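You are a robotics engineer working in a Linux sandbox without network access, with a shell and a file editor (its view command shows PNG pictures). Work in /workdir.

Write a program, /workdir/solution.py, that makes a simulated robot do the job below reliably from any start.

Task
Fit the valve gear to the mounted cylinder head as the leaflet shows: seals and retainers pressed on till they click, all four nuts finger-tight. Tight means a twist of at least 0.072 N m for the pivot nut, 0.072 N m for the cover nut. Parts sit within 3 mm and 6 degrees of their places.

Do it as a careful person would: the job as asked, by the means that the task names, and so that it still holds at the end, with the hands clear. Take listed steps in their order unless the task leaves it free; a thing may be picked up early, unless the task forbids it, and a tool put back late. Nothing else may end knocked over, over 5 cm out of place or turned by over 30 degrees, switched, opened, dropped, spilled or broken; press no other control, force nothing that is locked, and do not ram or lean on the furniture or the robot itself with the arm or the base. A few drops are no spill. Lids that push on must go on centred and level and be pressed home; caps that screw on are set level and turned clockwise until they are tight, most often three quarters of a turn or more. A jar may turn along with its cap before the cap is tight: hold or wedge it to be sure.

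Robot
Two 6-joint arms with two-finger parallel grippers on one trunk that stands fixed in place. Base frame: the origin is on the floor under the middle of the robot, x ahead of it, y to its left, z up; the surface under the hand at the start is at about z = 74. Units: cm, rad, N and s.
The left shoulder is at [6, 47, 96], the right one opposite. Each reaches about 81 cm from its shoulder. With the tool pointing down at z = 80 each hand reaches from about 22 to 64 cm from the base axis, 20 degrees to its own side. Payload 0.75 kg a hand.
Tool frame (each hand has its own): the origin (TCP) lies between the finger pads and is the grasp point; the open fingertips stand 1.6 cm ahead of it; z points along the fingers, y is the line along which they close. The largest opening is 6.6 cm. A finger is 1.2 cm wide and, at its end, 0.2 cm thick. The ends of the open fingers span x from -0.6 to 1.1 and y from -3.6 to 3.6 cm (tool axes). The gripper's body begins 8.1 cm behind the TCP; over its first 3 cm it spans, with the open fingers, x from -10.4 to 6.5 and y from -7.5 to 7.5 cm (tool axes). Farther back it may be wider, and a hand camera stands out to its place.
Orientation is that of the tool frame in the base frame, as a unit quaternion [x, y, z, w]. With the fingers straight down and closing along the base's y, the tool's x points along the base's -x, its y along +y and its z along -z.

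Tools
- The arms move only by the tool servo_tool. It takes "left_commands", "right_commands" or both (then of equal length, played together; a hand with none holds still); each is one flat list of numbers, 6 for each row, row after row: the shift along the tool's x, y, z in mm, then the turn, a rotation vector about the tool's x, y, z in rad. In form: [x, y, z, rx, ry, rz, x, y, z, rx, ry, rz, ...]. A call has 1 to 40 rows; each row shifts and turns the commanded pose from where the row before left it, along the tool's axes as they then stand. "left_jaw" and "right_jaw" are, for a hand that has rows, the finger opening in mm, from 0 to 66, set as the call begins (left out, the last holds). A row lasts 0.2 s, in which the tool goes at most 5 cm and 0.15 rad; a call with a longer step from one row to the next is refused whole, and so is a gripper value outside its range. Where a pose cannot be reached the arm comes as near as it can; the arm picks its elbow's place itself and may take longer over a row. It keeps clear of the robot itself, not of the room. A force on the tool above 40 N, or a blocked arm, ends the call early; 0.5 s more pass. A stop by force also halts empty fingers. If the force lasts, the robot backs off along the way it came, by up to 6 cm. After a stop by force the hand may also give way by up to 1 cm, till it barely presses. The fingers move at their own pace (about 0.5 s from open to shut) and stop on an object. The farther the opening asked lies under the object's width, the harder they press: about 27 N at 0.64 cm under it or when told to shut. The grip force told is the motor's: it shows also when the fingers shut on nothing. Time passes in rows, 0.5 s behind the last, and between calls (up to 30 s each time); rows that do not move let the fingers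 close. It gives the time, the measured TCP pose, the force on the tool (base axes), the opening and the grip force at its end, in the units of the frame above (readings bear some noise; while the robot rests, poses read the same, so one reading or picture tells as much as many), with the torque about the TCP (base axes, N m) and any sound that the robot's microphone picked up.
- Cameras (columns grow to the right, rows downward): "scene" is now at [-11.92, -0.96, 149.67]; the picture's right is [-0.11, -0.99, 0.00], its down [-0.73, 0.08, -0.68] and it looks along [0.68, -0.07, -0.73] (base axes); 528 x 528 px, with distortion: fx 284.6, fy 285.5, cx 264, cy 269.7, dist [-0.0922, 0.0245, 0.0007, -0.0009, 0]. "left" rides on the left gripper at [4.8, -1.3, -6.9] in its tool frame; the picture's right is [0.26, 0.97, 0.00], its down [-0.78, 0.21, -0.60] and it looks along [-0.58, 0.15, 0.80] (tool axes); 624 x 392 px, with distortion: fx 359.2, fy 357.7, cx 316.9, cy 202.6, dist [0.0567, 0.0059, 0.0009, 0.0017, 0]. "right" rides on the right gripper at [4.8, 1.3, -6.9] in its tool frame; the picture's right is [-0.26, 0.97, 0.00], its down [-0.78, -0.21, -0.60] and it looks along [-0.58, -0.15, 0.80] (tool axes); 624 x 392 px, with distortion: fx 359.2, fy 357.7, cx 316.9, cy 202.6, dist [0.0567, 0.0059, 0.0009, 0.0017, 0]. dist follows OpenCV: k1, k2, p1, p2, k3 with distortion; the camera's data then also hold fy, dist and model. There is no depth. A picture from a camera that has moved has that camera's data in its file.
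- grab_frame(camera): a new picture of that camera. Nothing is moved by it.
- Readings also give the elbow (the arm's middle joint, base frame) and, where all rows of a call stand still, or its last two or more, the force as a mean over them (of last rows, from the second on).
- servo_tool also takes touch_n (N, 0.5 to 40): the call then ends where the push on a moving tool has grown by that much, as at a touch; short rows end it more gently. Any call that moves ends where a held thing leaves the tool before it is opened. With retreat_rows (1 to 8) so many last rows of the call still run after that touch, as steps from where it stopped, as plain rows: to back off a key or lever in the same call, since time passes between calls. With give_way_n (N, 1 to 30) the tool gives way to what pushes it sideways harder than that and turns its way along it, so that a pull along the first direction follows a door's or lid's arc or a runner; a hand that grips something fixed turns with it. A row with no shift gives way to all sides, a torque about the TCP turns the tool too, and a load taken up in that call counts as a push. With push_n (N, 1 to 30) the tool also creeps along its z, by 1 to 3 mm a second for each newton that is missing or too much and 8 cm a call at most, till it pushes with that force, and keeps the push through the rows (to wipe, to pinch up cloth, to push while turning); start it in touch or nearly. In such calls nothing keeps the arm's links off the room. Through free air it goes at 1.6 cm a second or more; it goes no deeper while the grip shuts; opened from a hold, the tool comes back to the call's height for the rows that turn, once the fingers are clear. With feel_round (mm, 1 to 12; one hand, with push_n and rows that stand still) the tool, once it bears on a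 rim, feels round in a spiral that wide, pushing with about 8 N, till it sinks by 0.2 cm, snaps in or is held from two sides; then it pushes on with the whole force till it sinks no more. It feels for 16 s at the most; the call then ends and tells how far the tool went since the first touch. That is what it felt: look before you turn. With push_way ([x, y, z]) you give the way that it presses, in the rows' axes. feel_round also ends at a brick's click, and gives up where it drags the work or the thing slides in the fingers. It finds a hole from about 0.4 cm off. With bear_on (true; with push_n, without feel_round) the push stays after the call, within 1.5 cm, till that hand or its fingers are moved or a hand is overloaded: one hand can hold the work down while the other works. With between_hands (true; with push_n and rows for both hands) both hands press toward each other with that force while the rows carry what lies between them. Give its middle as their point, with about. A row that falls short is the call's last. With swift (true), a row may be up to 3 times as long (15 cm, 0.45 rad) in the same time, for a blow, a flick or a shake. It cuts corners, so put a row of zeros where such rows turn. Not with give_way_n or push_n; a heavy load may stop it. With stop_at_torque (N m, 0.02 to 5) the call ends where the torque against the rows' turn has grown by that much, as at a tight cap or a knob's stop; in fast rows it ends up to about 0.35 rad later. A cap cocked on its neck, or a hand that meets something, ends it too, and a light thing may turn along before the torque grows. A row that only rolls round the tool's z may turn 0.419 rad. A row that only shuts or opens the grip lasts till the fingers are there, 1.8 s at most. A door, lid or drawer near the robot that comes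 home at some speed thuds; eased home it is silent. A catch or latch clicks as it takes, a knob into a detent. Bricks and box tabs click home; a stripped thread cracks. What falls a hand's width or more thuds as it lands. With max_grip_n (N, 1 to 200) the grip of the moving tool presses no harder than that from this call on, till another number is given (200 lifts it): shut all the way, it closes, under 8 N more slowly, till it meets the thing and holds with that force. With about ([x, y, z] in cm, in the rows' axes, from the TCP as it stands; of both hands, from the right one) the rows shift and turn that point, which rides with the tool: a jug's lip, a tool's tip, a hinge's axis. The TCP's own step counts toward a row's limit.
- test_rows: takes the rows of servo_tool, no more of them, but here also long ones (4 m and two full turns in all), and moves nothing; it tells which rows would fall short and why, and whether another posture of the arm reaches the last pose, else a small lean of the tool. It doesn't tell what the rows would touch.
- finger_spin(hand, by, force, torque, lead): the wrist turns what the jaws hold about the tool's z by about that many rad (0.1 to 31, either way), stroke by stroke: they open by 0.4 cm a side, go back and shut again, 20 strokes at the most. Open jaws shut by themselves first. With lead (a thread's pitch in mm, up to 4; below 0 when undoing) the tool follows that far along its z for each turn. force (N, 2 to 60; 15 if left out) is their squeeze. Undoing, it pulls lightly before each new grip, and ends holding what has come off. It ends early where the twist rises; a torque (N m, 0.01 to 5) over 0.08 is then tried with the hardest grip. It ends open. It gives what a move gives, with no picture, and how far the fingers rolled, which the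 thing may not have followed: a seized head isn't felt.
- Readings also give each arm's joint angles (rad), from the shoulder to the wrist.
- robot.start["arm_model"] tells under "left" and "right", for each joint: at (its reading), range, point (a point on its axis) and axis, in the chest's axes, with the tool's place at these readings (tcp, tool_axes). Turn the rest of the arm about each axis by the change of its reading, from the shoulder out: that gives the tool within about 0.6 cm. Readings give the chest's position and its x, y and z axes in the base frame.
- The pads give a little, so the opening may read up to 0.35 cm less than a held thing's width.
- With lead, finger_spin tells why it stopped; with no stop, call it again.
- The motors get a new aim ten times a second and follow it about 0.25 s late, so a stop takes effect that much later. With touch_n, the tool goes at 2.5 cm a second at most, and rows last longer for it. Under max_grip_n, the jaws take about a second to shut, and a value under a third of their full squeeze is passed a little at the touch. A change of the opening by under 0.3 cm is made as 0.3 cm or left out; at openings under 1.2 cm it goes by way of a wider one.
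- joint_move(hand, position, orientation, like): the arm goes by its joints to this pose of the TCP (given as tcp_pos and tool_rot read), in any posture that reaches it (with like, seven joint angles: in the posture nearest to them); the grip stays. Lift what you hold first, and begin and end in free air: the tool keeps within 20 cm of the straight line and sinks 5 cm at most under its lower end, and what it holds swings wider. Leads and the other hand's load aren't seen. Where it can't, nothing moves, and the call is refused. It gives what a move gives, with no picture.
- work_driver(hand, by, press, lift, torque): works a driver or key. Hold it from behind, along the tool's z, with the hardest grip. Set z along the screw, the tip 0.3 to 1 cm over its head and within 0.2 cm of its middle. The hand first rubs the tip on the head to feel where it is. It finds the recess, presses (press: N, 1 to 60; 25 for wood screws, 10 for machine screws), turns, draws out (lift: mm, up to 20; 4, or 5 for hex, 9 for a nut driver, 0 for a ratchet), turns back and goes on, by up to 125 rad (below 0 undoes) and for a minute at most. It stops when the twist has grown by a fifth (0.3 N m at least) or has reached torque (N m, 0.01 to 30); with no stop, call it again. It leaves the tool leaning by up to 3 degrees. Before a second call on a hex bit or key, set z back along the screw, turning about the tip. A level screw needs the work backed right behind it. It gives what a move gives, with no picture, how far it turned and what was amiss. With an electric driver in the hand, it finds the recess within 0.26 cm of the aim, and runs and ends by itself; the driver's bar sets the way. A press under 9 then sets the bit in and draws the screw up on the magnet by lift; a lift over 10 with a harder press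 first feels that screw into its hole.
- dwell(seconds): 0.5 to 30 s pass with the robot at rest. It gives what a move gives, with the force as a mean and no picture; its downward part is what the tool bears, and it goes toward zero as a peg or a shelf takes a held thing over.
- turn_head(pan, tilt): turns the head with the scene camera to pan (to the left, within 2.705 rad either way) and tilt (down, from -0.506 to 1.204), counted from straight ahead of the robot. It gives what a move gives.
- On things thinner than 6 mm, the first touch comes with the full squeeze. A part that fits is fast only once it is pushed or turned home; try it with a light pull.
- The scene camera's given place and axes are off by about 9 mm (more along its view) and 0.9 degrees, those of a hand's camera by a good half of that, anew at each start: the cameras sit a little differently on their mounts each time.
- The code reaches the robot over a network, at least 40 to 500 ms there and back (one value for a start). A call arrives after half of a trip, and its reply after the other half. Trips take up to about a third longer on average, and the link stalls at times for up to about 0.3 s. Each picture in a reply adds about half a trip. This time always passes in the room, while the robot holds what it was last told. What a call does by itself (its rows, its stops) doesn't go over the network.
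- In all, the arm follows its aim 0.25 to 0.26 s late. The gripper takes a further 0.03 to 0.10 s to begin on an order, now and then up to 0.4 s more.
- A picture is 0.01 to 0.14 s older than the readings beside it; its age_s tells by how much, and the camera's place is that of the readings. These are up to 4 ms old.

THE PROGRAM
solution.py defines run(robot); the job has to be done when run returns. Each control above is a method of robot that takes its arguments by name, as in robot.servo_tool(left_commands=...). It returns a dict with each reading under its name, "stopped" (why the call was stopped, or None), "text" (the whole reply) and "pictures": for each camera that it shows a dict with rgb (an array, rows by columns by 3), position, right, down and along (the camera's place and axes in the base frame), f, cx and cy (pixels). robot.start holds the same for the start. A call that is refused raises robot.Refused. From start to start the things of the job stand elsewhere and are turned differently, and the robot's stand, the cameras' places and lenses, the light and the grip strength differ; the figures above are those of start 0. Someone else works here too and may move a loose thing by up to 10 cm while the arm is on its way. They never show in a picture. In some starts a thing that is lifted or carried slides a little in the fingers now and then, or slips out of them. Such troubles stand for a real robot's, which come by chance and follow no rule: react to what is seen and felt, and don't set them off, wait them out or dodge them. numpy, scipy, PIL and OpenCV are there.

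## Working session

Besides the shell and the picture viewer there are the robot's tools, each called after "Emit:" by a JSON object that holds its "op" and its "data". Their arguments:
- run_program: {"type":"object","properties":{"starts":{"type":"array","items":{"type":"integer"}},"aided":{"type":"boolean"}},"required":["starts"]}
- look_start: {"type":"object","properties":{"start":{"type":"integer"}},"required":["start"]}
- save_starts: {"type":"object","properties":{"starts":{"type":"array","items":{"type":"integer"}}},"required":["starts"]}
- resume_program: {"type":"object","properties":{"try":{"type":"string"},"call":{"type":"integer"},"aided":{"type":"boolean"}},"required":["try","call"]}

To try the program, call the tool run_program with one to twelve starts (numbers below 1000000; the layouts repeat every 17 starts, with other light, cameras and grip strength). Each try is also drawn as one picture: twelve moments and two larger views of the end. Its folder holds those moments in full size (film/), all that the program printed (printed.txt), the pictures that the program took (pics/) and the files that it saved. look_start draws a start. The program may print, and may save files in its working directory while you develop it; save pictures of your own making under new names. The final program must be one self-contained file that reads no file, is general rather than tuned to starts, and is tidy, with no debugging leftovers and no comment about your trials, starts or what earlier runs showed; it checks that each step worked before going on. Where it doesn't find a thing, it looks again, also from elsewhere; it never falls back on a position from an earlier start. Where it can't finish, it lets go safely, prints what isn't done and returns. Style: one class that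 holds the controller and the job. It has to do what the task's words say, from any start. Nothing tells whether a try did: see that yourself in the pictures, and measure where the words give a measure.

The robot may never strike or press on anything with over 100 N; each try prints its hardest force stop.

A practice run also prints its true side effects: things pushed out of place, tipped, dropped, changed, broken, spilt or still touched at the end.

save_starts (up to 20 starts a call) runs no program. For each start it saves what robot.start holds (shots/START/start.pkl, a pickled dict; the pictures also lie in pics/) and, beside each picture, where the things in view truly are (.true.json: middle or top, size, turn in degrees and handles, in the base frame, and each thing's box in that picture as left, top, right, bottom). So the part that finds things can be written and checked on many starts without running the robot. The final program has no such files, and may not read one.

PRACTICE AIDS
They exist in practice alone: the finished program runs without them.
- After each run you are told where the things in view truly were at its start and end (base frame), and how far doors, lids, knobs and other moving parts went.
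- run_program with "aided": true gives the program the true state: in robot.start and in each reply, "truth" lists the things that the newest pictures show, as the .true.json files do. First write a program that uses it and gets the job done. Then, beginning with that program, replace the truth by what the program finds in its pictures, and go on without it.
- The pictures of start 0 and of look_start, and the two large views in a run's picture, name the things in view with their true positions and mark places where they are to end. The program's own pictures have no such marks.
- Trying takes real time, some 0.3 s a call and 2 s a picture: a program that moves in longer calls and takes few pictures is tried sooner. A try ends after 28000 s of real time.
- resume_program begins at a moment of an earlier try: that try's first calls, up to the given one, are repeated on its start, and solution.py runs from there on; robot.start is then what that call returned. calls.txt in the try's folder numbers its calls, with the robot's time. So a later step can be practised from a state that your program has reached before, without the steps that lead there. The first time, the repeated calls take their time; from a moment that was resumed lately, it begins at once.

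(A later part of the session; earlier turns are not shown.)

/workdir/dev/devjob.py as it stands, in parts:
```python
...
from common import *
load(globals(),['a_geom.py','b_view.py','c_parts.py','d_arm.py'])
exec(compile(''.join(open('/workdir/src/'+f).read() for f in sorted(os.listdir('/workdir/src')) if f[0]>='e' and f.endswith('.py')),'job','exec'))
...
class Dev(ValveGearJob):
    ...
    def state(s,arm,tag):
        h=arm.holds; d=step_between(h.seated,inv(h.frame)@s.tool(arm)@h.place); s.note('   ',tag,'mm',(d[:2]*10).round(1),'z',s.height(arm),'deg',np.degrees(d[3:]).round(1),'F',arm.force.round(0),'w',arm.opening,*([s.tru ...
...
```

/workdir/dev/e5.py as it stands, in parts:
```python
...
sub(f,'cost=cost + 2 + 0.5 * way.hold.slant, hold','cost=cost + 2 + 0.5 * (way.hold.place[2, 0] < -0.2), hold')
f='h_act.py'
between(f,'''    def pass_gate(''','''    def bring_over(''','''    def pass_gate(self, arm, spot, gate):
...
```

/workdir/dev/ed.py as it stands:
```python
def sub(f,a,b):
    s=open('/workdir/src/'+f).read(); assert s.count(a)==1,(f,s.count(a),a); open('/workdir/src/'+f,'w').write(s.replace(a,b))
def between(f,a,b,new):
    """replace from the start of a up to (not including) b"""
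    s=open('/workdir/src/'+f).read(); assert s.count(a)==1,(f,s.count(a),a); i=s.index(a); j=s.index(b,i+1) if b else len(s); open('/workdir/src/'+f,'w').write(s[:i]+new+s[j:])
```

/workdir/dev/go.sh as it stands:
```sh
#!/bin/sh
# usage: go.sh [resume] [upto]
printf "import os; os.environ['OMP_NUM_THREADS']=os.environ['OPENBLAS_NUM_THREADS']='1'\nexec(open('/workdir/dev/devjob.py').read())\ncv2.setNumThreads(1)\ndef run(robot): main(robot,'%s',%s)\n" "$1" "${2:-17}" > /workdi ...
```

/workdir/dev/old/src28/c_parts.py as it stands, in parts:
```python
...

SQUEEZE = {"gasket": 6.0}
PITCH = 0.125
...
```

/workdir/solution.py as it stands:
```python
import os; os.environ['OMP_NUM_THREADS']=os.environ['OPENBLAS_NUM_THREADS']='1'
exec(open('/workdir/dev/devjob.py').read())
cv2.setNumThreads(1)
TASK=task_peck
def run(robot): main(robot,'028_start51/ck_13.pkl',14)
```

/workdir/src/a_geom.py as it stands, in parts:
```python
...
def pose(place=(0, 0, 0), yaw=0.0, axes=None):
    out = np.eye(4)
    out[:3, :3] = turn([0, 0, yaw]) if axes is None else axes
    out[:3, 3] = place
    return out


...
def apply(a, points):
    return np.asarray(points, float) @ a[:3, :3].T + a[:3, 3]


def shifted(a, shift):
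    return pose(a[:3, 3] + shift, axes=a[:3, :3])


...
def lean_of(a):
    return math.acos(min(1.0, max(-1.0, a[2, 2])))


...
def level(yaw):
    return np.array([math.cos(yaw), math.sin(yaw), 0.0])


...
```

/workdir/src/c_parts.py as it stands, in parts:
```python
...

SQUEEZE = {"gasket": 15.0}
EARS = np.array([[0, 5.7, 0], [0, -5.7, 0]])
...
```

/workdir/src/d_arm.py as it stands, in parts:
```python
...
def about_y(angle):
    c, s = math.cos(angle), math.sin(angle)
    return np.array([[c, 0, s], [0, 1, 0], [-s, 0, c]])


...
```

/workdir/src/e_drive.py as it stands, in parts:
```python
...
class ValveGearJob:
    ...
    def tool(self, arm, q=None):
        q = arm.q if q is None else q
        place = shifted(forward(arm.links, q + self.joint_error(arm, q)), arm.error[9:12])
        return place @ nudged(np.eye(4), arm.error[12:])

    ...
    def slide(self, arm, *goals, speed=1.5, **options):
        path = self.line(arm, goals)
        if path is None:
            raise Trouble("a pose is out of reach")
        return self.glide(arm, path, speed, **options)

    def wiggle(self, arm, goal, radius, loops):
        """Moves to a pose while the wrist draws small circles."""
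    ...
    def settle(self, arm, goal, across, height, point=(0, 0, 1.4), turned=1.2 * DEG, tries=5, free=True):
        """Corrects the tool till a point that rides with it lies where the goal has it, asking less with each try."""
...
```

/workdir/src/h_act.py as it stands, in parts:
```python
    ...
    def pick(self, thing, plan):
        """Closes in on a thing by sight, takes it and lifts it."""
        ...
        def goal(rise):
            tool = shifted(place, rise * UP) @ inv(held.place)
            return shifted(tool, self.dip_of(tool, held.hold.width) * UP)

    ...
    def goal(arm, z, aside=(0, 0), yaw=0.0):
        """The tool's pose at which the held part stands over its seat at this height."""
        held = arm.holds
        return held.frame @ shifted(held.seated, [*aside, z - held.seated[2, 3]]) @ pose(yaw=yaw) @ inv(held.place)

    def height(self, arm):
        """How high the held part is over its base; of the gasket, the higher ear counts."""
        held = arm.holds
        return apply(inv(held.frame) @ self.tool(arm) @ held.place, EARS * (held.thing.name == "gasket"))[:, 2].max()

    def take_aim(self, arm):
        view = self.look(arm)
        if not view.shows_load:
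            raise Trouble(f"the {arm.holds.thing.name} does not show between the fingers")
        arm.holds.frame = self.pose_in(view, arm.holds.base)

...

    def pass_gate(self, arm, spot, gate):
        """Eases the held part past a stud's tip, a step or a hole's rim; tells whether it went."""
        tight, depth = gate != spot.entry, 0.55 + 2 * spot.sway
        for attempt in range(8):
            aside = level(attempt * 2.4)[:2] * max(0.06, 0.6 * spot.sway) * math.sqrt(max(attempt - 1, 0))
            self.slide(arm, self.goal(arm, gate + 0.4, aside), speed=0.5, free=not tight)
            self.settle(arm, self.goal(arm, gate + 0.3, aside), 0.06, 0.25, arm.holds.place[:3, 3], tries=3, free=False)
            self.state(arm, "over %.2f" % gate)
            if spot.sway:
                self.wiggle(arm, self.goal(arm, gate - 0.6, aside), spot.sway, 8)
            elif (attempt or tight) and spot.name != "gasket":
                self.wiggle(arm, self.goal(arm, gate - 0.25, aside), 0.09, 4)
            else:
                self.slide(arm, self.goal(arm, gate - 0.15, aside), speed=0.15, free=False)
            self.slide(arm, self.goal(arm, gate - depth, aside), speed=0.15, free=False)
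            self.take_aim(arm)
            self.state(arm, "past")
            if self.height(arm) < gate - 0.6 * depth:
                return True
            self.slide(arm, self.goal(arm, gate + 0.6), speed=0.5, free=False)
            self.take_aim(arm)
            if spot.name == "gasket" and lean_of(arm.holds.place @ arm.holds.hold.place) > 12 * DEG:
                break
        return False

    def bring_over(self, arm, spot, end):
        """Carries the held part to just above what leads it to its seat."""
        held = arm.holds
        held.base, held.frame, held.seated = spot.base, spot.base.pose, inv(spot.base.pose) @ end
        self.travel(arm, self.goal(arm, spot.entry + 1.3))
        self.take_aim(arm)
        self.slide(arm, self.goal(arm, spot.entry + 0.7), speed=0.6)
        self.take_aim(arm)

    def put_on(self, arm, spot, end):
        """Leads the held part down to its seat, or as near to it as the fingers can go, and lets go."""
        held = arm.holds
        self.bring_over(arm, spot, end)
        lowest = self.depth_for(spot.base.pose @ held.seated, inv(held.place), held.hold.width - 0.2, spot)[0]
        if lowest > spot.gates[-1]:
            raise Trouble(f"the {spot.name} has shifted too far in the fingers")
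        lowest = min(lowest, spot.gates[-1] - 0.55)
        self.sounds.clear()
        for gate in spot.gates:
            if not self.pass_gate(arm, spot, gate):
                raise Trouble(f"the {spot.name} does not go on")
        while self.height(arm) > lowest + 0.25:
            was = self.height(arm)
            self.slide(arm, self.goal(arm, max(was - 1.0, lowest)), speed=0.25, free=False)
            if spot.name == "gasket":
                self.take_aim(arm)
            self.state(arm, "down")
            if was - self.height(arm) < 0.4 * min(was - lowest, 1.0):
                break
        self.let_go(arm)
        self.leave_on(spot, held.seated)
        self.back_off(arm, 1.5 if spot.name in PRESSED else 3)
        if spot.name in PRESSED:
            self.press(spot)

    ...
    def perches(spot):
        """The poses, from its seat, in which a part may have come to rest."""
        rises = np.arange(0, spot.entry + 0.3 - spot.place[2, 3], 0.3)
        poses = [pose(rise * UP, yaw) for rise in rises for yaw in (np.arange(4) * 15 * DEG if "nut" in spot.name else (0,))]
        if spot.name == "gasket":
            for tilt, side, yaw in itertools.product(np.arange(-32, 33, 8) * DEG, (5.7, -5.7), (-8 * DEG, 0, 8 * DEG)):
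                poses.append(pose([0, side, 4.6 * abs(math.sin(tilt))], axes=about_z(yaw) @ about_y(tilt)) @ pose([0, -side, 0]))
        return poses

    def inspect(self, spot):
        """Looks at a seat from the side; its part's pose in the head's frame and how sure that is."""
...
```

```bash
cd /workdir; grep -v '^\S* \S*   v[0-9]' runs/038_start51/log.txt | cut -c1-200 | tail -50
```

```text
1498 #696 CHECKPOINT S call 696
1498 #696 PLAN gasket [ 46.71 -26.82] right t0 A c1.9 at[-4.7 -2.3] h88>90 
1514 #704 gripped gasket 0.58 16.5
1519 #707     rolled score 0.74 len 222 [ 0.2 -0.   0.4] [0.1 0.1 0. ]
1521 #709     rolled score 0.73 len 222 [ 0.1 -0.  -0.1] [ 0.  -0.  -0.1]
1526 #713     over 16.00 mm [-0.7  0.2] z 16.2 deg [0.  0.1 0.1] F [ 2.  6. -0.] w 0.58 TRUE [ 0.1  0.  16.3] yaw 0 tilt 0
1528 #716     rolled score 0.72 len 206 [-0.  -0.1  3.5] [ 1.6 -3.4 -0.1]
1528 #716     past mm [-1.  -0.6] z 15.65 deg [ 1.5 -3.2 -0. ] F [6. 7. 1.] w 0.58 TRUE [ 0.   0.  15.6] yaw 0 tilt 3
1528 #716 PECK 0 True roll [ 3.3  -1.73  0.11]
1532 #718     rolled score 0.73 len 213 [-0.1 -0.  -1.4] [-0.5  1.4  0.1]
1537 #722     over 16.00 mm [-0.5 -0.9] z 16.28 deg [ 0.1  0.1 -0. ] F [-4. -5. -0.] w 0.58 TRUE [ 0.1  0.  16.3] yaw 0 tilt 0
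1540 #725     rolled score 0.71 len 191 [-0.1  0.1  4. ] [ 1.2 -4.4  0.1]
1540 #725     past mm [-0.9 -0.7] z 15.85 deg [ 1.1 -4.2  0. ] F [2. 2. 3.] w 0.54 TRUE [ 0.   0.  15.8] yaw 0 tilt 4
1544 #727     rolled score 0.70 len 191 [ 0.   0.  -0.1] [0.2 0.2 0.1]
1546 #728     over 16.00 mm [-0.3 -0.1] z 16.32 deg [-0.1  0.3 -0. ] F [-8. -9. -1.] w 0.54 TRUE [ 0.1  0.  16.4] yaw 0 tilt 1
1550 #731     rolled score 0.70 len 193 [-0.2 -0.1  3.2] [ 0.7 -2.4  0.3]
1550 #731     past mm [-0.8 -0.9] z 15.34 deg [ 0.7 -2.1  0.6] F [4. 6. 4.] w 0.58 TRUE [ 0.1 -0.1 15.4] yaw 0 tilt 4
1550 #731 PECK 1 True roll [ 8.52 -3.38 -0.42]
1554 #733     rolled score 0.72 len 191 [ 0.1 -0.1 -3. ] [-1.1  2.  -0.4]
1560 #737     over 16.00 mm [-0.6 -1.5] z 16.09 deg [-0.5  0.   0.1] F [2. 2. 2.] w 0.54 TRUE [ 0.1 -0.1 16.1] yaw 0 tilt 1
1563 #740     rolled score 0.70 len 183 [-1.7  0.2 13.9] [  1.  -15.7   0.7]
1563 #740     past mm [-4.7 -3.5] z 15.81 deg [ -0.1 -15.2   0.6] F [-6. -6. -0.] w 0.58 TRUE [-0.4 -0.4 16. ] yaw 0 tilt 18
1563 #740 FAILED Traceback (most recent call last):
  File "<string>", line 111, in main
  File "<string>", line 201, in task_peck
  File "job", line 1099, in pass_gate
  File "job", line 224, in slide
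<run_path>.Trouble: a pose is out of reach

1563 #740 cpu 15.15
```

```bash
cd /workdir; python3 - <<'E'
import sys; sys.path.insert(0,'/workdir/dev')
from ed import *
sub('c_parts.py','SQUEEZE = {"gasket": 15.0}','SQUEEZE = {"gasket": 6.0}')
between('h_act.py','    def height(self, arm):','    def take_aim','''    def height(self, arm, pick=max):
        """How high the held part is over its base; of the gasket, one ear is picked."""
        held = arm.holds
        return pick(apply(inv(held.frame) @ self.tool(arm) @ held.place, EARS * (held.thing.name == "gasket"))[:, 2])

    @staticmethod
    def is_rolling(arm, angle):
        """Whether the hand holds the gasket, and that has rolled in the fingers by more than this."""
        return arm.holds.thing.name == "gasket" and lean_of(arm.holds.place @ arm.holds.hold.place) > angle

''')
between('h_act.py','    def pass_gate(','    def bring_over','''    def pass_gate(self, arm, spot, gate):
        """Eases the held part past a stud's tip, a step or a hole's rim; tells whether it went."""
        tight, limp, depth = gate != spot.entry, spot.name == "gasket", 0.55 + 2 * spot.sway
        for attempt in range(8):
            aside = level(attempt * 2.4)[:2] * max(0.06, 0.6 * spot.sway) * math.sqrt(max(attempt - 1, 0))
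            self.slide(arm, self.goal(arm, gate + 0.4, aside), speed=0.5, free=not tight)
            self.settle(arm, self.goal(arm, gate + 0.3, aside), 0.06, 0.25, arm.holds.place[:3, 3], tries=3 + 3 * limp, free=False)
            self.state(arm, "over %.2f" % gate)
            if spot.sway:
                self.wiggle(arm, self.goal(arm, gate - 0.6, aside), spot.sway, 8)
            elif (attempt or tight) and not limp:
                self.wiggle(arm, self.goal(arm, gate - 0.25, aside), 0.09, 4)
            else:
                self.slide(arm, self.goal(arm, gate - 0.15, aside), speed=0.15, free=False)
            self.slide(arm, self.goal(arm, gate - depth, aside), speed=0.15, free=False)
            self.take_aim(arm)
            self.state(arm, "past")
            if self.height(arm) < gate - 0.6 * depth:
                return True
            self.slide(arm, shifted(self.tool(arm), (gate + 0.6 - self.height(arm, min)) * UP), speed=0.5, free=False)
            self.take_aim(arm)
            if self.is_rolling(arm, 7 * DEG):
                break
        return False

''')
sub('h_act.py','''            if was - self.height(arm) < 0.4 * min(was - lowest, 1.0):
''','''            if was - self.height(arm) < 0.4 * min(was - lowest, 1.0) or self.is_rolling(arm, 12 * DEG):
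''')
sub('h_act.py','''@ pose([0, -side, 0]))
''','''@ pose([0, -side, 0]))
            for tilt, x, z in itertools.product(np.arange(-30, 31, 10) * DEG, (-3, -1.5, 1.5, 3), (2, 3.3, 4.6)):
                poses.append(pose([x, 0, z], axes=about_y(tilt)))
''')
E
dev/go.sh 028_start51/ck_13.pkl 15
```

```text
(no output)
```

Emit:
{"op": "resume_program", "data": {"try": "028_start51", "call": 696, "aided": true}}

```text
start 51: the program ran to its end; ended at 1751 s after 142 calls; force stops 0; side effects: none; picture: runs/039_start51/film.png
truly, at the start (base frame, cm): valve spring middle [29.8, 29.0, 75.5], turned 35.0 degrees; push rod middle [35.5, 21.0, 79.8], turned -90.0 degrees; rocker arm middle [25.1, -30.4, 74.5], turned 128.0 degrees; valve spring middle [39.3, -17.7, 75.5], turned -2.0 degrees; push rod middle [35.5, 17.0, 79.8], turned -90.0 degrees; rocker arm middle [32.1, -10.5, 74.5], turned -69.0 degrees; guide plate middle [33.0, -32.7, 74.8], turned 180.0 degrees; cork gasket middle [47.6, -26.9, 74.6], turned -92.0 degrees; rocker cover middle [45.6, 18.9, 77.5], turned 89.0 degrees; stem seal middle [36.9, 26.8, 74.4], turned 13.0 degrees; spring retainer middle [30.5, 2.7, 74.4], turned -173.0 degrees; spring retainer middle [24.7, -36.7, 74.4], turned -62.0 degrees; pivot nut middle [51.6, 8.1, 74.6], turned 44.0 degrees; pivot nut middle [30.3, 20.6, 74.6], turned -176.0 degrees; cover nut middle [55.9, -16.1, 74.5], turned -88.0 degrees; cover nut middle [40.4, 7.4, 74.5], turned 50.0 degrees
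truly, at the end (base frame, cm): rocker cover middle [45.1, -2.9, 87.1], turned -90.0 degrees; cover nut middle [55.9, -16.1, 74.5], turned -88.0 degrees; cover nut middle [40.4, 7.4, 74.5], turned 50.0 degrees; steel plate middle [32.5, 50.0, 74.9], turned -90.0 degrees; bronze bush middle [33.5, 40.0, 74.6], turned -90.0 degrees; orange banded socket middle [26.3, -55.5, 75.5], turned -90.0 degrees; thrust washer middle [40.5, 40.0, 74.9], turned -90.0 degrees; pink banded socket middle [31.7, -58.3, 75.5], turned -90.0 degrees; green banded socket middle [26.3, -61.1, 75.5], turned -90.0 degrees; yellow banded socket middle [31.7, -63.9, 75.5], turned -90.0 degrees; steel plate middle [32.5, 63.5, 74.9], turned -90.0 degrees; clutch hub middle [48.5, 48.8, 76.1], turned -90.0 degrees; black banded socket middle [26.3, -66.7, 75.5], turned -90.0 degrees; white banded socket middle [31.7, -69.5, 75.5], turned -90.0 degrees; clutch basket middle [48.5, 63.5, 75.7], turned -90.0 degrees; call-out tray middle [49.5, -67.0, 75.4], turned -90.0 degrees
the gasket does not go on; trying again
the cover is no longer where it was; trying again
the cover is no longer where it was; trying again
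the cover is no longer where it was; trying again
the cover is no longer where it was; trying again
```

```bash
cd /workdir; grep -v '^\S* \S*   v[0-9]\|rolled' runs/039_start51/log.txt | cut -c1-200 | tail -40; dev/go.sh 028_start44/ck_13.pkl 15
```

```text
1617 #770     down mm [-0.2 -1.2] z 13.45 deg [ 0.3 -1.1  0.1] F [2. 2. 2.] w 0.61 TRUE [ 0.1 -0.1 13.5] yaw 180 tilt 1
1620 #772     down mm [-0.2  0.1] z 12.5 deg [ 0.1 -0.8 -0.3] F [-6. -8. -0.] w 0.58 TRUE [ 0.1  0.  12.6] yaw 180 tilt 1
1622 #774     down mm [0.5 0.4] z 11.62 deg [0.5 0.  0.4] F [2. 2. 2.] w 0.61 TRUE [ 0.2  0.1 11.7] yaw 180 tilt 0
1625 #776     down mm [-0.6 -1. ] z 10.91 deg [ 0.6 -0.   0.6] F [4. 3. 3.] w 0.58 TRUE [ 0.1 -0.1 11. ] yaw 180 tilt 1
1632 #780 INSPECT v148 gasket score 0.81 sure 0.86 len 273 seat 0.86 other 0.54 [-0.01 -0.14  9.38] yaw 0 tilt 0 True TRUE [ 0.1 -0.1  9.4] yaw 180 tilt 0
1632 #780 DONE gasket TRUE [ 0.1 -0.1  9.4] yaw 180 tilt 0
1632 #780 CHECKPOINT 14 call 780
1632 #780 PLAN cover [44.68 18.99] left t35 B c1.8 at[0. 0.] h179>0 
1644 #783 TROUBLE the cover is no longer where it was
1644 #783 CHECKPOINT t02 call 783
1650 #786    finds [('cover', 0.97, 0), ('cover nut', 0.98, 0)]
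1650 #786 explored left 100.51 {}
1650 #786 PLAN cover [44.72 19.01] left t35 B c1.8 at[0. 0.] h179>0 
1659 #790 TROUBLE the cover is no longer where it was
1659 #790 CHECKPOINT t03 call 790
1666 #793    finds [('cover', 1.09, 0), ('cover nut', 0.97, 0)]
1666 #793 explored left 104.16 {}
1666 #793 PLAN cover [44.66 18.91] left t35 B c1.8 at[0. 0.] h179>0 
1676 #797 TROUBLE the cover is no longer where it was
1676 #797 CHECKPOINT t04 call 797
1684 #800    finds [('cover', 0.84, 0)]
1684 #800 explored left 97.84 {}
1684 #800 PLAN cover [44.77 18.94] left t35 B c1.8 at[0. 0.] h179>0 
1694 #804 TROUBLE the cover is no longer where it was
1694 #804 CHECKPOINT t05 call 804
1698 #807    finds [('cover', 0.91, 0), ('cover nut', 0.91, 0)]
1698 #807 explored left 109.36 {}
1698 #807 PLAN cover [44.74 18.88] left t35 B c1.8 at[0. 0.] h179>0 
1710 #816 gripped cover 2.16 32.7
1725 #824     over 16.00 mm [0.5 0.1] z 16.39 deg [ 0.  -0.1  0. ] F [-6. 12. -4.] w 2.16
1728 #827     past mm [-0.8  0.4] z 15.57 deg [-0.2 -0.2  0. ] F [ 2. -6. -3.] w 2.16 TRUE [ 0.1  0.1 15.6] yaw 0 tilt 1
1731 #828     down mm [-1.2  0.4] z 14.34 deg [-0.1  0.1  0. ] F [ 1. -2.  0.] w 2.16
1733 #829     down mm [-1.   0.4] z 13.04 deg [0.  0.1 0. ] F [ 2. -5.  1.] w 2.16
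1734 #830     down mm [-0.7  0.5] z 11.73 deg [-0.  -0.   0.1] F [-1.  3. -1.] w 2.16
1736 #831     down mm [-0.8  0.2] z 10.55 deg [-0.1 -0.2  0. ] F [ 2. -4.  2.] w 2.16
1738 #832     down mm [-1.   0.3] z 9.6 deg [ 0.1  0.1 -0. ] F [ 1. -2. -0.] w 2.16
1745 #836 INSPECT v165 cover score 0.65 sure 0.70 len 365 seat 0.70 other 0.37 [-0.02  0.03  9.43] yaw 0 tilt 0 True TRUE [0.1 0.1 9.6] yaw 0 tilt 0
1745 #836 DONE cover TRUE [0.1 0.1 9.6] yaw 0 tilt 0
1751 #838 FINISHED
1751 #838 cpu 51.97
```

Emit:
{"op": "resume_program", "data": {"try": "028_start44", "call": 1003, "aided": true}}

```text
start 44: the program ran to its end; ended at 1977 s after 74 calls; force stops 0; side effects: none; picture: runs/040_start44/film.png
truly, at the start (base frame, cm): valve spring middle [37.7, -5.7, 75.5], turned 37.0 degrees; push rod middle [45.5, 16.0, 79.8], turned -90.0 degrees; rocker arm middle [39.2, 4.8, 74.5], turned 101.0 degrees; valve spring middle [49.0, -17.4, 75.5], turned 57.0 degrees; push rod middle [45.5, 12.0, 79.8], turned -90.0 degrees; rocker arm middle [38.1, -31.8, 74.5], turned 106.0 degrees; guide plate middle [51.2, -42.0, 74.8], turned -106.0 degrees; cork gasket middle [58.3, -27.9, 74.9], turned -91.0 degrees; rocker cover middle [64.4, 15.8, 77.5], turned -7.0 degrees; stem seal middle [41.4, -1.0, 74.4], turned -6.0 degrees; stem seal middle [51.1, 3.8, 74.4], turned -166.0 degrees; spring retainer middle [41.7, -21.1, 74.4], turned -85.0 degrees; spring retainer middle [49.9, -24.2, 74.4], turned -87.0 degrees; pivot nut middle [54.1, 13.7, 74.6], turned 7.0 degrees; pivot nut middle [50.5, -30.9, 74.6], turned -28.0 degrees; cover nut middle [41.1, 22.2, 74.5], turned -3.0 degrees
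truly, at the end (base frame, cm): cork gasket middle [55.0, -7.9, 83.5], turned -90.0 degrees; rocker cover middle [55.1, -8.0, 87.1], turned -91.0 degrees; cover nut middle [41.1, 22.2, 74.5], turned -3.0 degrees; steel plate middle [42.5, 45.0, 74.9], turned -90.0 degrees; orange banded socket middle [36.3, -60.5, 75.5], turned -90.0 degrees; bronze bush middle [43.5, 35.0, 74.6], turned -90.0 degrees; steel plate middle [42.5, 58.5, 74.9], turned -90.0 degrees; green banded socket middle [36.3, -66.1, 75.5], turned -90.0 degrees; pink banded socket middle [41.7, -63.3, 75.5], turned -90.0 degrees; thrust washer middle [50.5, 35.0, 74.9], turned -90.0 degrees; yellow banded socket middle [41.7, -68.9, 75.5], turned -90.0 degrees; black banded socket middle [36.3, -71.7, 75.5], turned -90.0 degrees
the gasket has left the fingers; trying again
the cover is no longer where it was; trying again
```

```bash
cd /workdir; grep -v '^\S* \S*   v[0-9]\|rolled' runs/040_start44/log.txt | cut -c1-200 | tail -40; dev/go.sh 028_start39/ck_13.pkl 15
```

```text
1841 #1003 CHECKPOINT 13 call 1003
1841 #1003 PLAN gasket [ 58.07 -28.18] right t45 B c7.1 at[-4.7 -2.3] h91>90 
1862 #1012 gripped gasket 0.59 8.2
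1867 #1016   !! servo_tool ['stopped in row 1 (right hand): the held thing left the tool; the commanded pose is now the measured one']
1868 #1016 TROUBLE the gasket has left the fingers
1868 #1016 CHECKPOINT t01 call 1016
1875 #1020 INSPECT v128 gasket score 0.81 sure 0.86 len 288 seat 0.86 other 0.52 [-0.12  0.04  9.34] yaw -180 tilt 0 True TRUE [0.  0.1 9.4] yaw 0 tilt 0
1875 #1020 DONE gasket TRUE [0.  0.1 9.4] yaw 0 tilt 0
1875 #1020 CHECKPOINT 14 call 1020
1875 #1020 PLAN cover [63.84 15.79] left t35 B skew c8.1 at[1.8 0. ] h-97>-135 STAGE [39.73  4.49]
1897 #1031 gripped cover 2.15 33.0
1908 #1038 PLAN cover [39.73  4.49] right t30 B c1.1 at[0. 0.] h45>0 
1920 #1043 TROUBLE the cover is no longer where it was
1920 #1043 CHECKPOINT t02 call 1043
1931 #1046    finds [('cover', 0.86, 0), ('cover nut', 1.13, 0)]
1931 #1046 explored right 81.04 {}
1931 #1046 PLAN cover [40.62 -2.73] right t25 A c1.5 at[0. 0.] h44>0 
1944 #1054 gripped cover 2.15 32.6
1955 #1063     over 16.00 mm [-0.6 -0.4] z 16.05 deg [-0.1  0.1  0.1] F [-7. -6. -3.] w 2.15
1957 #1066     past mm [ 0.4 -0.7] z 15.35 deg [-0.  -0.5  0.5] F [ 8.  7. -3.] w 2.15 TRUE [ 0.   0.  15.3] yaw 0 tilt 1
1959 #1067     down mm [-0.3 -0.6] z 14.1 deg [-0.1  0.1  0.3] F [-1.  0. -1.] w 2.15
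1961 #1068     down mm [ 0.1 -1.1] z 13.2 deg [-0.2  0.   0.1] F [ 9.  8. -2.] w 2.15
1962 #1069     down mm [-0.6 -1.1] z 11.6 deg [-0.3  0.2  0.4] F [-2. -2. -6.] w 2.15
1964 #1070     down mm [-0.4 -1. ] z 10.55 deg [-0.4  0.2  0.2] F [-0. -1. -1.] w 2.15
1966 #1071     down mm [ 0.1 -0.9] z 9.9 deg [-0.2  0.1  0.1] F [ 6.  4. -0.] w 2.15
1972 #1075 INSPECT v140 cover score 0.74 sure 0.79 len 339 seat 0.79 other 0.37 [ 0.02 -0.04  9.51] yaw -1 tilt 0 True TRUE [0.1 0.  9.6] yaw -1 tilt 0
1972 #1075 DONE cover TRUE [0.1 0.  9.6] yaw -1 tilt 0
1977 #1077 FINISHED
1977 #1077 cpu 24.69
```

Emit:
{"op": "resume_program", "data": {"try": "028_start39", "call": 651, "aided": true}}

```text
start 39: the program ran to its end; ended at 1868 s after 191 calls; force stops 2, the hardest at 40 N; side effects: none; picture: runs/041_start39/film.png
truly, at the start (base frame, cm): valve spring middle [36.0, -7.3, 75.5], turned -175.0 degrees; push rod middle [35.5, 16.0, 79.8], turned -90.0 degrees; rocker arm middle [30.0, -2.5, 74.5], turned -83.0 degrees; valve spring middle [33.2, -17.7, 75.5], turned -102.0 degrees; push rod middle [35.5, 12.0, 79.8], turned -90.0 degrees; rocker arm middle [38.0, -39.2, 74.5], turned 59.0 degrees; guide plate middle [34.8, -25.9, 74.8], turned 20.0 degrees; cork gasket middle [54.2, -30.1, 74.6], turned -79.0 degrees; rocker cover middle [51.0, 21.9, 77.5], turned 98.0 degrees; stem seal middle [55.9, -17.9, 74.4], turned 151.0 degrees; stem seal middle [42.0, 3.8, 74.4], turned 114.0 degrees; spring retainer middle [42.5, -17.4, 74.4], turned 98.0 degrees; spring retainer middle [40.8, 10.6, 74.4], turned 61.0 degrees; pivot nut middle [37.6, -0.5, 74.6], turned -116.0 degrees; pivot nut middle [47.7, 1.5, 74.6], turned -92.0 degrees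; cover nut middle [30.4, -8.6, 74.5], turned -5.0 degrees
truly, at the end (base frame, cm): valve spring middle [42.8, -5.8, 83.9], turned -154.0 degrees; push rod middle [47.9, -5.7, 81.0], turned -81.0 degrees; guide plate middle [46.6, -7.9, 84.2], turned -90.0 degrees; cork gasket middle [45.1, -7.9, 83.5], turned 90.0 degrees; rocker cover middle [45.2, -8.1, 87.1], turned -90.0 degrees; stem seal middle [42.8, -5.8, 83.4], turned 99.0 degrees; spring retainer middle [42.8, -5.8, 85.6], turned -159.0 degrees; cover nut middle [30.4, -8.6, 74.5], turned -5.0 degrees; cover nut middle [30.8, 7.8, 74.5], turned 26.0 degrees; steel plate middle [32.5, 45.0, 74.9], turned -90.0 degrees; bronze bush middle [33.5, 35.0, 74.6], turned -90.0 degrees; steel plate middle [32.5, 58.5, 74.9], turned -90.0 degrees; orange banded socket middle [26.3, -60.5, 75.5], turned -90.0 degrees; thrust washer middle [40.5, 35.0, 74.9], turned -90.0 degrees; pink banded socket middle [31.7, -63.3, 75.5], turned -90.0 degrees; clutch hub middle [48.5, 43.8, 76.1], turned -90.0 degrees
the fingers missed the gasket; trying again
the arm was stopped on its way; trying again
the arm was stopped on its way; trying again
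the arm was stopped on its way; trying again
```

```bash
cd /workdir; grep -v '^\S* \S*   v[0-9]\|rolled' runs/041_start39/log.txt | cut -c1-200 | tail -40
```

```text
1560 #712   before TRUE [ 3.4 27.6  0. ] yaw -166 tilt 0
1615 #721    finds [('cover', 0.93, 0), ('cover nut', 0.96, 0)]
1615 #721 explored left 97.81 {}
1615 #721   after TRUE [ 0.6 26.5  0. ] yaw -155 tilt 0 expected [ 3.52 27.47]
1615 #721   shove option 3.0 -113 0.67
1615 #721 SHOVE cover [45.86 17.88] [-1.75 -4.15  0.  ] left fingers 20.0 True
1615 #721   before TRUE [ 0.6 26.5  0. ] yaw -155 tilt 0
1673 #731    finds [('cover', 0.96, 0), ('cover nut', 0.64, 0)]
1673 #731 explored left 106.29 {}
1673 #731   after TRUE [-0.7 23.1  0. ] yaw -157 tilt 0 expected [ 0.72 26.42]
1673 #731 PLAN cover [44.55 14.48] right t35 B skew c7.6 at[1.8 0. ] h23>-135 STAGE [ 34.71 -31.86]
1703 #741 gripped cover 2.15 33.2
1704 #743   !! servo_tool ['stopped in row 5 (right hand): the force on the tool passed its limit at 40 N (the readings are from after the stop); the commanded pose is now the measured one']
1707 #743 TROUBLE the arm was stopped on its way
1707 #743 CHECKPOINT t02 call 743
1720 #752 PLAN cover [46.99 12.08] right t40 B c4.8 at[0. 0.] h45>-135 STAGE [ 34.72 -31.85]
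1735 #762 gripped cover 2.15 33.4
1736 #764   !! servo_tool ['stopped in row 6 (right hand): the force on the tool passed its limit at 40 N (the readings are from after the stop); the commanded pose is now the measured one']
1740 #764 TROUBLE the arm was stopped on its way
1740 #764 CHECKPOINT t03 call 764
1751 #774 PLAN cover [46.99 12.08] right t40 A c4.9 at[0. 0.] h45>-105 STAGE [ 31.75 -27.82]
1769 #783 gripped cover 2.15 32.2
1771 #785   !! servo_tool ['stopped in row 6 (right hand): the arm was blocked; the commanded pose is now the measured one']
1774 #785 TROUBLE the arm was stopped on its way
1774 #785 CHECKPOINT t04 call 785
1786 #794 PLAN cover [46.99 12.09] right t35 A c4.9 at[1.8 0. ] h60>-105 STAGE [ 31.75 -27.82]
1798 #804 gripped cover 2.15 33.1
1816 #811 PLAN cover [ 31.75 -27.82] right t5 B c0.2 at[0. 0.] h75>0 
1826 #819 gripped cover 2.15 32.8
1843 #828     over 16.00 mm [0.3 0.3] z 16.23 deg [ 0.1 -0.1 -0. ] F [ 0.  1. -0.] w 2.15
1846 #831     past mm [-1.7 -0.6] z 15.36 deg [-0.1  1.3  0.1] F [ 9. 10.  1.] w 2.15 TRUE [ 0.  -0.1 15.4] yaw 0 tilt 1
1848 #832     down mm [-0.6 -0. ] z 14.18 deg [-0.3  0.4 -0.1] F [10. 10.  0.] w 2.15
1850 #833     down mm [-1.1 -0.6] z 13.14 deg [-0.3  0.1 -0.1] F [ 8.  8. -0.] w 2.15
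1852 #834     down mm [-0.9 -0.1] z 12.02 deg [-0.2  0.1  0.1] F [2. 2. 1.] w 2.15
1854 #835     down mm [-0.4 -0.5] z 10.97 deg [-0.1 -0.1  0. ] F [3. 3. 3.] w 2.15
1856 #836     down mm [-0.6 -0.7] z 9.85 deg [-0.2  0.  -0. ] F [2. 2. 2.] w 2.15
1862 #840 INSPECT v153 cover score 0.65 sure 0.70 len 383 seat 0.70 other 0.40 [ 0.06 -0.02  9.41] yaw -0 tilt 0 True TRUE [ 0.2 -0.1  9.6] yaw 0 tilt 0
1862 #840 DONE cover TRUE [ 0.2 -0.1  9.6] yaw 0 tilt 0
1868 #842 FINISHED
1868 #842 cpu 273.09
```

```bash
cd /workdir; grep 'v[0-9]* cover' runs/039_start51/log.txt | cut -c1-150 | head -12; echo; grep -v 'rolled\|down mm' runs/041_start39/log.txt | cut -c1-170 | head -64
```

```text
1585 #749   v138 cover nut score 0.79 len 56 sur 0.5 mm [ 0.8  0.8 -2.2] deg [1.6 0.  1.9]
1644 #783   v149 cover score 0.42 len 378 sur 3.5 mm [ 1.4 -1.   2.5] deg [0.5 1.3 1. ]
1656 #788   v151 cover score 0.70 len 374 sur 1.8 mm [ 4.  -4.5 -2.4] deg [-0.1 -0.5 -0.1]
1656 #788   v151 cover nut score 0.80 len 78 sur 0.7 mm [ 4.7 -3.8 -1.6] deg [-0.   0.3 -4.4]
1659 #790   v152 cover score 0.33 len 361 sur 1.7 mm [-0.4  0.9 -0.5] deg [-0.5 -0.2  0.3]
1674 #795   v154 cover score 0.71 len 368 sur 2.0 mm [ 4.1 -2.9 -2.8] deg [-0.2 -0.4 -0.2]
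1676 #797   v155 cover score 0.42 len 354 sur 2.8 mm [-0.7  1.4  0.8] deg [0.7 0.  1.3]
1691 #802   v157 cover score 0.71 len 371 sur 2.1 mm [ 3.5 -2.7 -3. ] deg [ 0.  -0.5 -0.6]
1694 #804   v158 cover score 0.43 len 359 sur 3.1 mm [-1.2  1.1  1.2] deg [0.8 0.1 1.3]
1702 #809   v160 cover score 0.70 len 387 sur 1.4 mm [ 1.1  0.1 -1.5] deg [-0.1 -0.4  0. ]
1704 #811   v161 cover score 0.63 len 365 sur 1.6 mm [-0.7  0.2 -1.2] deg [ 0.  -0.3 -0.1]
1720 #819   v162 cover score 0.55 len 362 sur 1.6 mm [ 0.1 -0.4 -1.1] deg [-0.1 -0.1  0. ]

1410 #651 CHECKPOINT 13 call 651
1410 #651 PLAN gasket [ 54.13 -30.61] right t5 A c1.4 at[-4.7  0. ] h-80>90 
1421 #653   v113 gasket score 0.87 len 334 sur 0.9 mm [-0.1  0.  -1.4] deg [ 0.6  5.7 -0. ]
1421 #653   v113 sticks score 0.72 len 186 sur 2.2 mm [-1.3 -1.5 -2. ] deg [0.  0.4 0.4]
1423 #655   v114 gasket score 0.77 len 307 sur 0.7 mm [-0.1 -0.2 -0.5] deg [-0.4 -0.  -0. ]
1423 #655   v114 sticks score 0.63 len 125 sur 1.8 mm [ 1.   0.5 -0.6] deg [ 0.1 -0.3  0.1]
1433 #664 gripped gasket 0.0 11.3
1434 #665 TROUBLE the fingers missed the gasket
1434 #665 CHECKPOINT t01 call 665
1445 #669   v115 head score 0.70 len 108 sur 0.7 mm [-0.  -0.4  0.9] deg [-0.  -0.2 -0.3]
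1445 #669    finds [('gasket', 1.02, 0), ('sticks', 1.01, 0)]
1445 #669 explored right 68.47 {}
1445 #669 PLAN gasket [ 54.09 -30.6 ] right t0 B c1.6 at[-2.3 -4.8] h-170>0 
1458 #671   v116 gasket score 0.83 len 386 sur 0.9 mm [ 0.3 -0.1 -1.4] deg [0.6 5.3 0.1]
1458 #671   v116 sticks score 0.23 len 155 sur 1.8 mm [17.2  0.8 -0.5] deg [ 0.2  0.2 -0. ]
1460 #673   v117 gasket score 0.81 len 249 sur 0.3 mm [ 0.  -0.1 -0.3] deg [-0.1 -0.1 -0. ]
1460 #673   v117 sticks score 0.98 len 41 sur 0.0 mm [0.3 0.  0. ] deg [ 0.   0.  -0.1]
1467 #678 gripped gasket 0.59 8.7
1475 #681   v118 gasket score 0.77 len 176 sur 0.9 mm [-0.7  0.3  0.8] deg [ 0.1 -0.1  0.3]
1475 #681   v118 head score 0.72 len 253 sur 0.5 mm [-0.1 -0.2  0.3] deg [-0.2  0.1 -0.1]
1477 #683   v119 gasket score 0.77 len 176 sur 0.2 mm [-0.1  0.   0. ] deg [ 0.1 -0.2  0. ]
1477 #683   v119 head score 0.73 len 261 sur 0.5 mm [-0.1 -0.2  0.2] deg [-0.2  0.   0. ]
1479 #685     over 16.00 mm [0.5 0.4] z 16.29 deg [ 0.1  0.  -0.2] F [-7. -6. -1.] w 0.59 TRUE [ 0.1  0.1 16.4] yaw 180 tilt 0
1482 #688   v120 gasket score 0.78 len 174 sur 0.6 mm [-0.  -0.  -0.3] deg [-0.6 -0.6 -0. ]
1482 #688   v120 head score 0.71 len 249 sur 0.3 mm [ 0.  -0.1  0.2] deg [-0.1  0.  -0. ]
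1482 #688     past mm [-0.9 -0.7] z 15.5 deg [-0.8 -0.5  0.1] F [-0.  0.  2.] w 0.59 TRUE [ 0.   0.  15.5] yaw 180 tilt 1
1485 #690   v121 gasket score 0.76 len 162 sur 0.5 mm [ 0.3 -0.1  0.2] deg [ 0.1  0.3 -0. ]
1485 #690   v121 head score 0.72 len 268 sur 0.3 mm [ 0.1 -0.1  0.3] deg [-0.  0. -0.]
1488 #692   v122 gasket score 0.75 len 153 sur 0.2 mm [-0.   0.  -0.1] deg [0.  0.  0.1]
1488 #692   v122 head score 0.69 len 255 sur 0.4 mm [0.1 0.  0.4] deg [-0. -0.  0.]
1490 #694   v123 gasket score 0.74 len 155 sur 0.3 mm [ 0.  -0.  -0.1] deg [0.1 0.  0.2]
1490 #694   v123 head score 0.68 len 251 sur 0.6 mm [0.  0.  0.5] deg [ 0. -0.  0.]
1493 #696   v124 gasket score 0.75 len 145 sur 0.3 mm [ 0.1 -0.   0.3] deg [ 0.2 -0.1  0. ]
1493 #696   v124 head score 0.70 len 264 sur 0.5 mm [-0.1 -0.1  0.4] deg [ 0. -0. -0.]
1495 #698   v125 gasket score 0.70 len 123 sur 0.2 mm [-0.  -0.  -0.2] deg [-0.1  0.4  0. ]
1495 #698   v125 head score 0.69 len 266 sur 0.6 mm [0.2 0.1 0.3] deg [ 0. -0.  0.]
1504 #702   v126 head score 0.71 len 428 sur 0.3 mm [ 0.1 -0.2  0.3] deg [-0.  0. -0.]
1504 #702 INSPECT v126 gasket score 0.80 sure 0.85 len 267 seat 0.85 other 0.50 [0.05 0.04 9.31] yaw -0 tilt 0 True TRUE [0.2 0.1 9.4] yaw 180 tilt 0
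1504 #702 DONE gasket TRUE [0.2 0.1 9.4] yaw 180 tilt 0
1504 #702 CHECKPOINT 14 call 702
1504 #702   shove option 10.5 -135 0.58
1504 #702 SHOVE cover [51.29 21.34] [-3.2  -3.16  0.  ] left fingers 10.0 True
1504 #702   before TRUE [ 6.  29.9  0. ] yaw -172 tilt 0
1541 #705   v127 cover score 0.75 len 96 sur 1.1 mm [ 0.2 -0.1  0.3] deg [ 0.3  0.3 -0.6]
1560 #712   v128 head score 0.00 len 0 sur 0.0 mm [0. 0. 0.] deg [0. 0. 0.]
1560 #712    finds [('cover', 0.98, 0)]
1560 #712 explored left 95.7 {}
1560 #712   after TRUE [ 3.4 27.6  0. ] yaw -166 tilt 0 expected [ 3.2  27.18]
1560 #712   shove option 6.0 -135 0.5
1560 #712 SHOVE cover [48.63 18.96] [-3.2  -3.16  0.  ] left fingers 20.0 True
1560 #712   before TRUE [ 3.4 27.6  0. ] yaw -166 tilt 0
1596 #714   v129 cover score 0.81 len 95 sur 0.4 mm [ 1.3 -0.1  0.1] deg [ 0.1  0.1 -0.2]
1615 #721   v130 head score 0.72 len 155 sur 1.0 mm [-0.8  0.9  0.5] deg [ 0.2  0.  -0. ]
1615 #721    finds [('cover', 0.93, 0), ('cover nut', 0.96, 0)]
1615 #721 explored left 97.81 {}
1615 #721   after TRUE [ 0.6 26.5  0. ] yaw -155 tilt 0 expected [ 3.52 27.47]
1615 #721   shove option 3.0 -113 0.67
1615 #721 SHOVE cover [45.86 17.88] [-1.75 -4.15  0.  ] left fingers 20.0 True
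1615 #721   before TRUE [ 0.6 26.5  0. ] yaw -155 tilt 0
1652 #723   v131 cover score 0.69 len 122 sur 0.5 mm [ 1.1  0.1 -0.4] deg [ 0.1  0.1 -0.4]
1673 #731   v132 head score 0.75 len 151 sur 1.0 mm [-1.   0.   0.5] deg [0.1 0.2 0.1]
1673 #731    finds [('cover', 0.96, 0), ('cover nut', 0.64, 0)]
1673 #731 explored left 106.29 {}
1673 #731   after TRUE [-0.7 23.1  0. ] yaw -157 tilt 0 expected [ 0.72 26.42]
```

```bash
cd /workdir; cat dev/mont.py; ls runs/041_start39 | head -60 | tr '\n' ' '
```

```text
import sys,cv2,numpy as np,os
# usage: mont.py out cols scale rot files...
out,cols,sc,rot=sys.argv[1],int(sys.argv[2]),float(sys.argv[3]),int(sys.argv[4])
ims=[]
for f in sys.argv[5:]:
    im=cv2.imread(f)
    if rot: im=im[::-1,::-1].copy()
    im=cv2.resize(im,None,fx=sc,fy=sc,interpolation=cv2.INTER_CUBIC if sc>1 else cv2.INTER_AREA)
    cv2.putText(im,os.path.basename(f)[:-4],(5,15),0,.5,(0,255,255),1); ims.append(im)
H=max(i.shape[0] for i in ims);W=max(i.shape[1] for i in ims)
ims=[cv2.copyMakeBorder(i,0,H-i.shape[0],0,W-i.shape[1],0) for i in ims]
while len(ims)%cols: ims.append(ims[0]*0)
cv2.imwrite(out,np.vstack([np.hstack(ims[i:i+cols]) for i in range(0,len(ims),cols)]))
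calls.txt ck_13.pkl ck_14.pkl ck_t01.pkl ck_t02.pkl ck_t03.pkl ck_t04.pkl film film.png log.txt moves.pkl pics printed.txt solution.py v113.jpg v113.pkl v114.jpg v114.pkl v115.jpg v115.pkl v116.jpg v116.pkl v117.jpg v117.pkl v118.jpg v118.pkl v119.jpg v119.pkl v120.jpg v120.pkl v121.jpg v121.pkl v122.jpg v122.pkl v123.jpg v123.pkl v124.jpg v124.pkl v125.jpg v125.pkl v126.jpg v126.pkl v127.jpg v127.pkl v128.jpg v128.pkl v129.jpg v129.pkl v130.jpg v130.pkl v131.jpg v131.pkl v132.jpg v132.pkl v133.jpg v133.pkl v134.jpg v134.pkl v135.jpg v135.pkl 
```

```bash
cd /workdir; grep -v 'rolled\|down mm' runs/041_start39/log.txt | cut -c1-170 | sed -n '65,84p'; python3 dev/mont.py /tmp/m.png 3 0.55 0 runs/039_start51/v149.jpg runs/039_start51/v151.jpg runs/039_start51/v152.jpg runs/041_start39/v114.jpg runs/041_start39/v134.jpg runs/041_start39/v135.jpg
```

```text
1673 #731 PLAN cover [44.55 14.48] right t35 B skew c7.6 at[1.8 0. ] h23>-135 STAGE [ 34.71 -31.86]
1694 #734   v133 cover score 0.63 len 398 sur 1.7 mm [ 0.6  0.3 -2.7] deg [-0.2  0.  -0.2]
1694 #734   v133 head score 0.00 len 0 sur 0.0 mm [0. 0. 0.] deg [0. 0. 0.]
1694 #734   v133 stand score 0.84 len 104 sur 5.7 mm [ 1.8 -0.5 13.1] deg [-1.1 -0.4  0.1]
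1697 #736   v134 cover score 0.63 len 381 sur 2.6 mm [ 0.7  0.9 -2.5] deg [-0.3 -0.3 -0.1]
1703 #741 gripped cover 2.15 33.2
1704 #743   !! servo_tool ['stopped in row 5 (right hand): the force on the tool passed its limit at 40 N (the readings are from after the stop); the commanded pose is no
1707 #743 TROUBLE the arm was stopped on its way
1707 #743 CHECKPOINT t02 call 743
1711 #746   v135 cover score 0.50 len 349 sur 3.4 mm [ 3.2  4.8 -0.3] deg [ 2.8 -1.1  0.8]
1711 #746   v135 cover score 0.63 len 350 sur 1.6 mm [ 2.8  2.3 -2.4] deg [ 0.  -0.5  0.8]
1714 #748   v136 cover score 0.64 len 350 sur 0.2 mm [-0.1 -0.1  0. ] deg [-0.1  0.   0. ]
1720 #752 PLAN cover [46.99 12.08] right t40 B c4.8 at[0. 0.] h45>-135 STAGE [ 34.72 -31.85]
1726 #755   v137 cover score 0.69 len 428 sur 1.5 mm [-0.3  0.8 -2.1] deg [ 0.2  0.5 -0.1]
1726 #755   v137 head score 0.66 len 22 sur 0.9 mm [-0.   0.2 -0.2] deg [-0.3 -0.2 -0.2]
1726 #755   v137 stand score 0.68 len 61 sur 1.4 mm [ 0.1 -0.5  0.8] deg [-0.6 -1.5  0.2]
1728 #757   v138 cover score 0.63 len 384 sur 2.2 mm [ 0.3  0.1 -2.2] deg [-0.3  0.1 -0.2]
1735 #762 gripped cover 2.15 33.4
1736 #764   !! servo_tool ['stopped in row 6 (right hand): the force on the tool passed its limit at 40 N (the readings are from after the stop); the commanded pose is no
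1740 #764 TROUBLE the arm was stopped on its way
```

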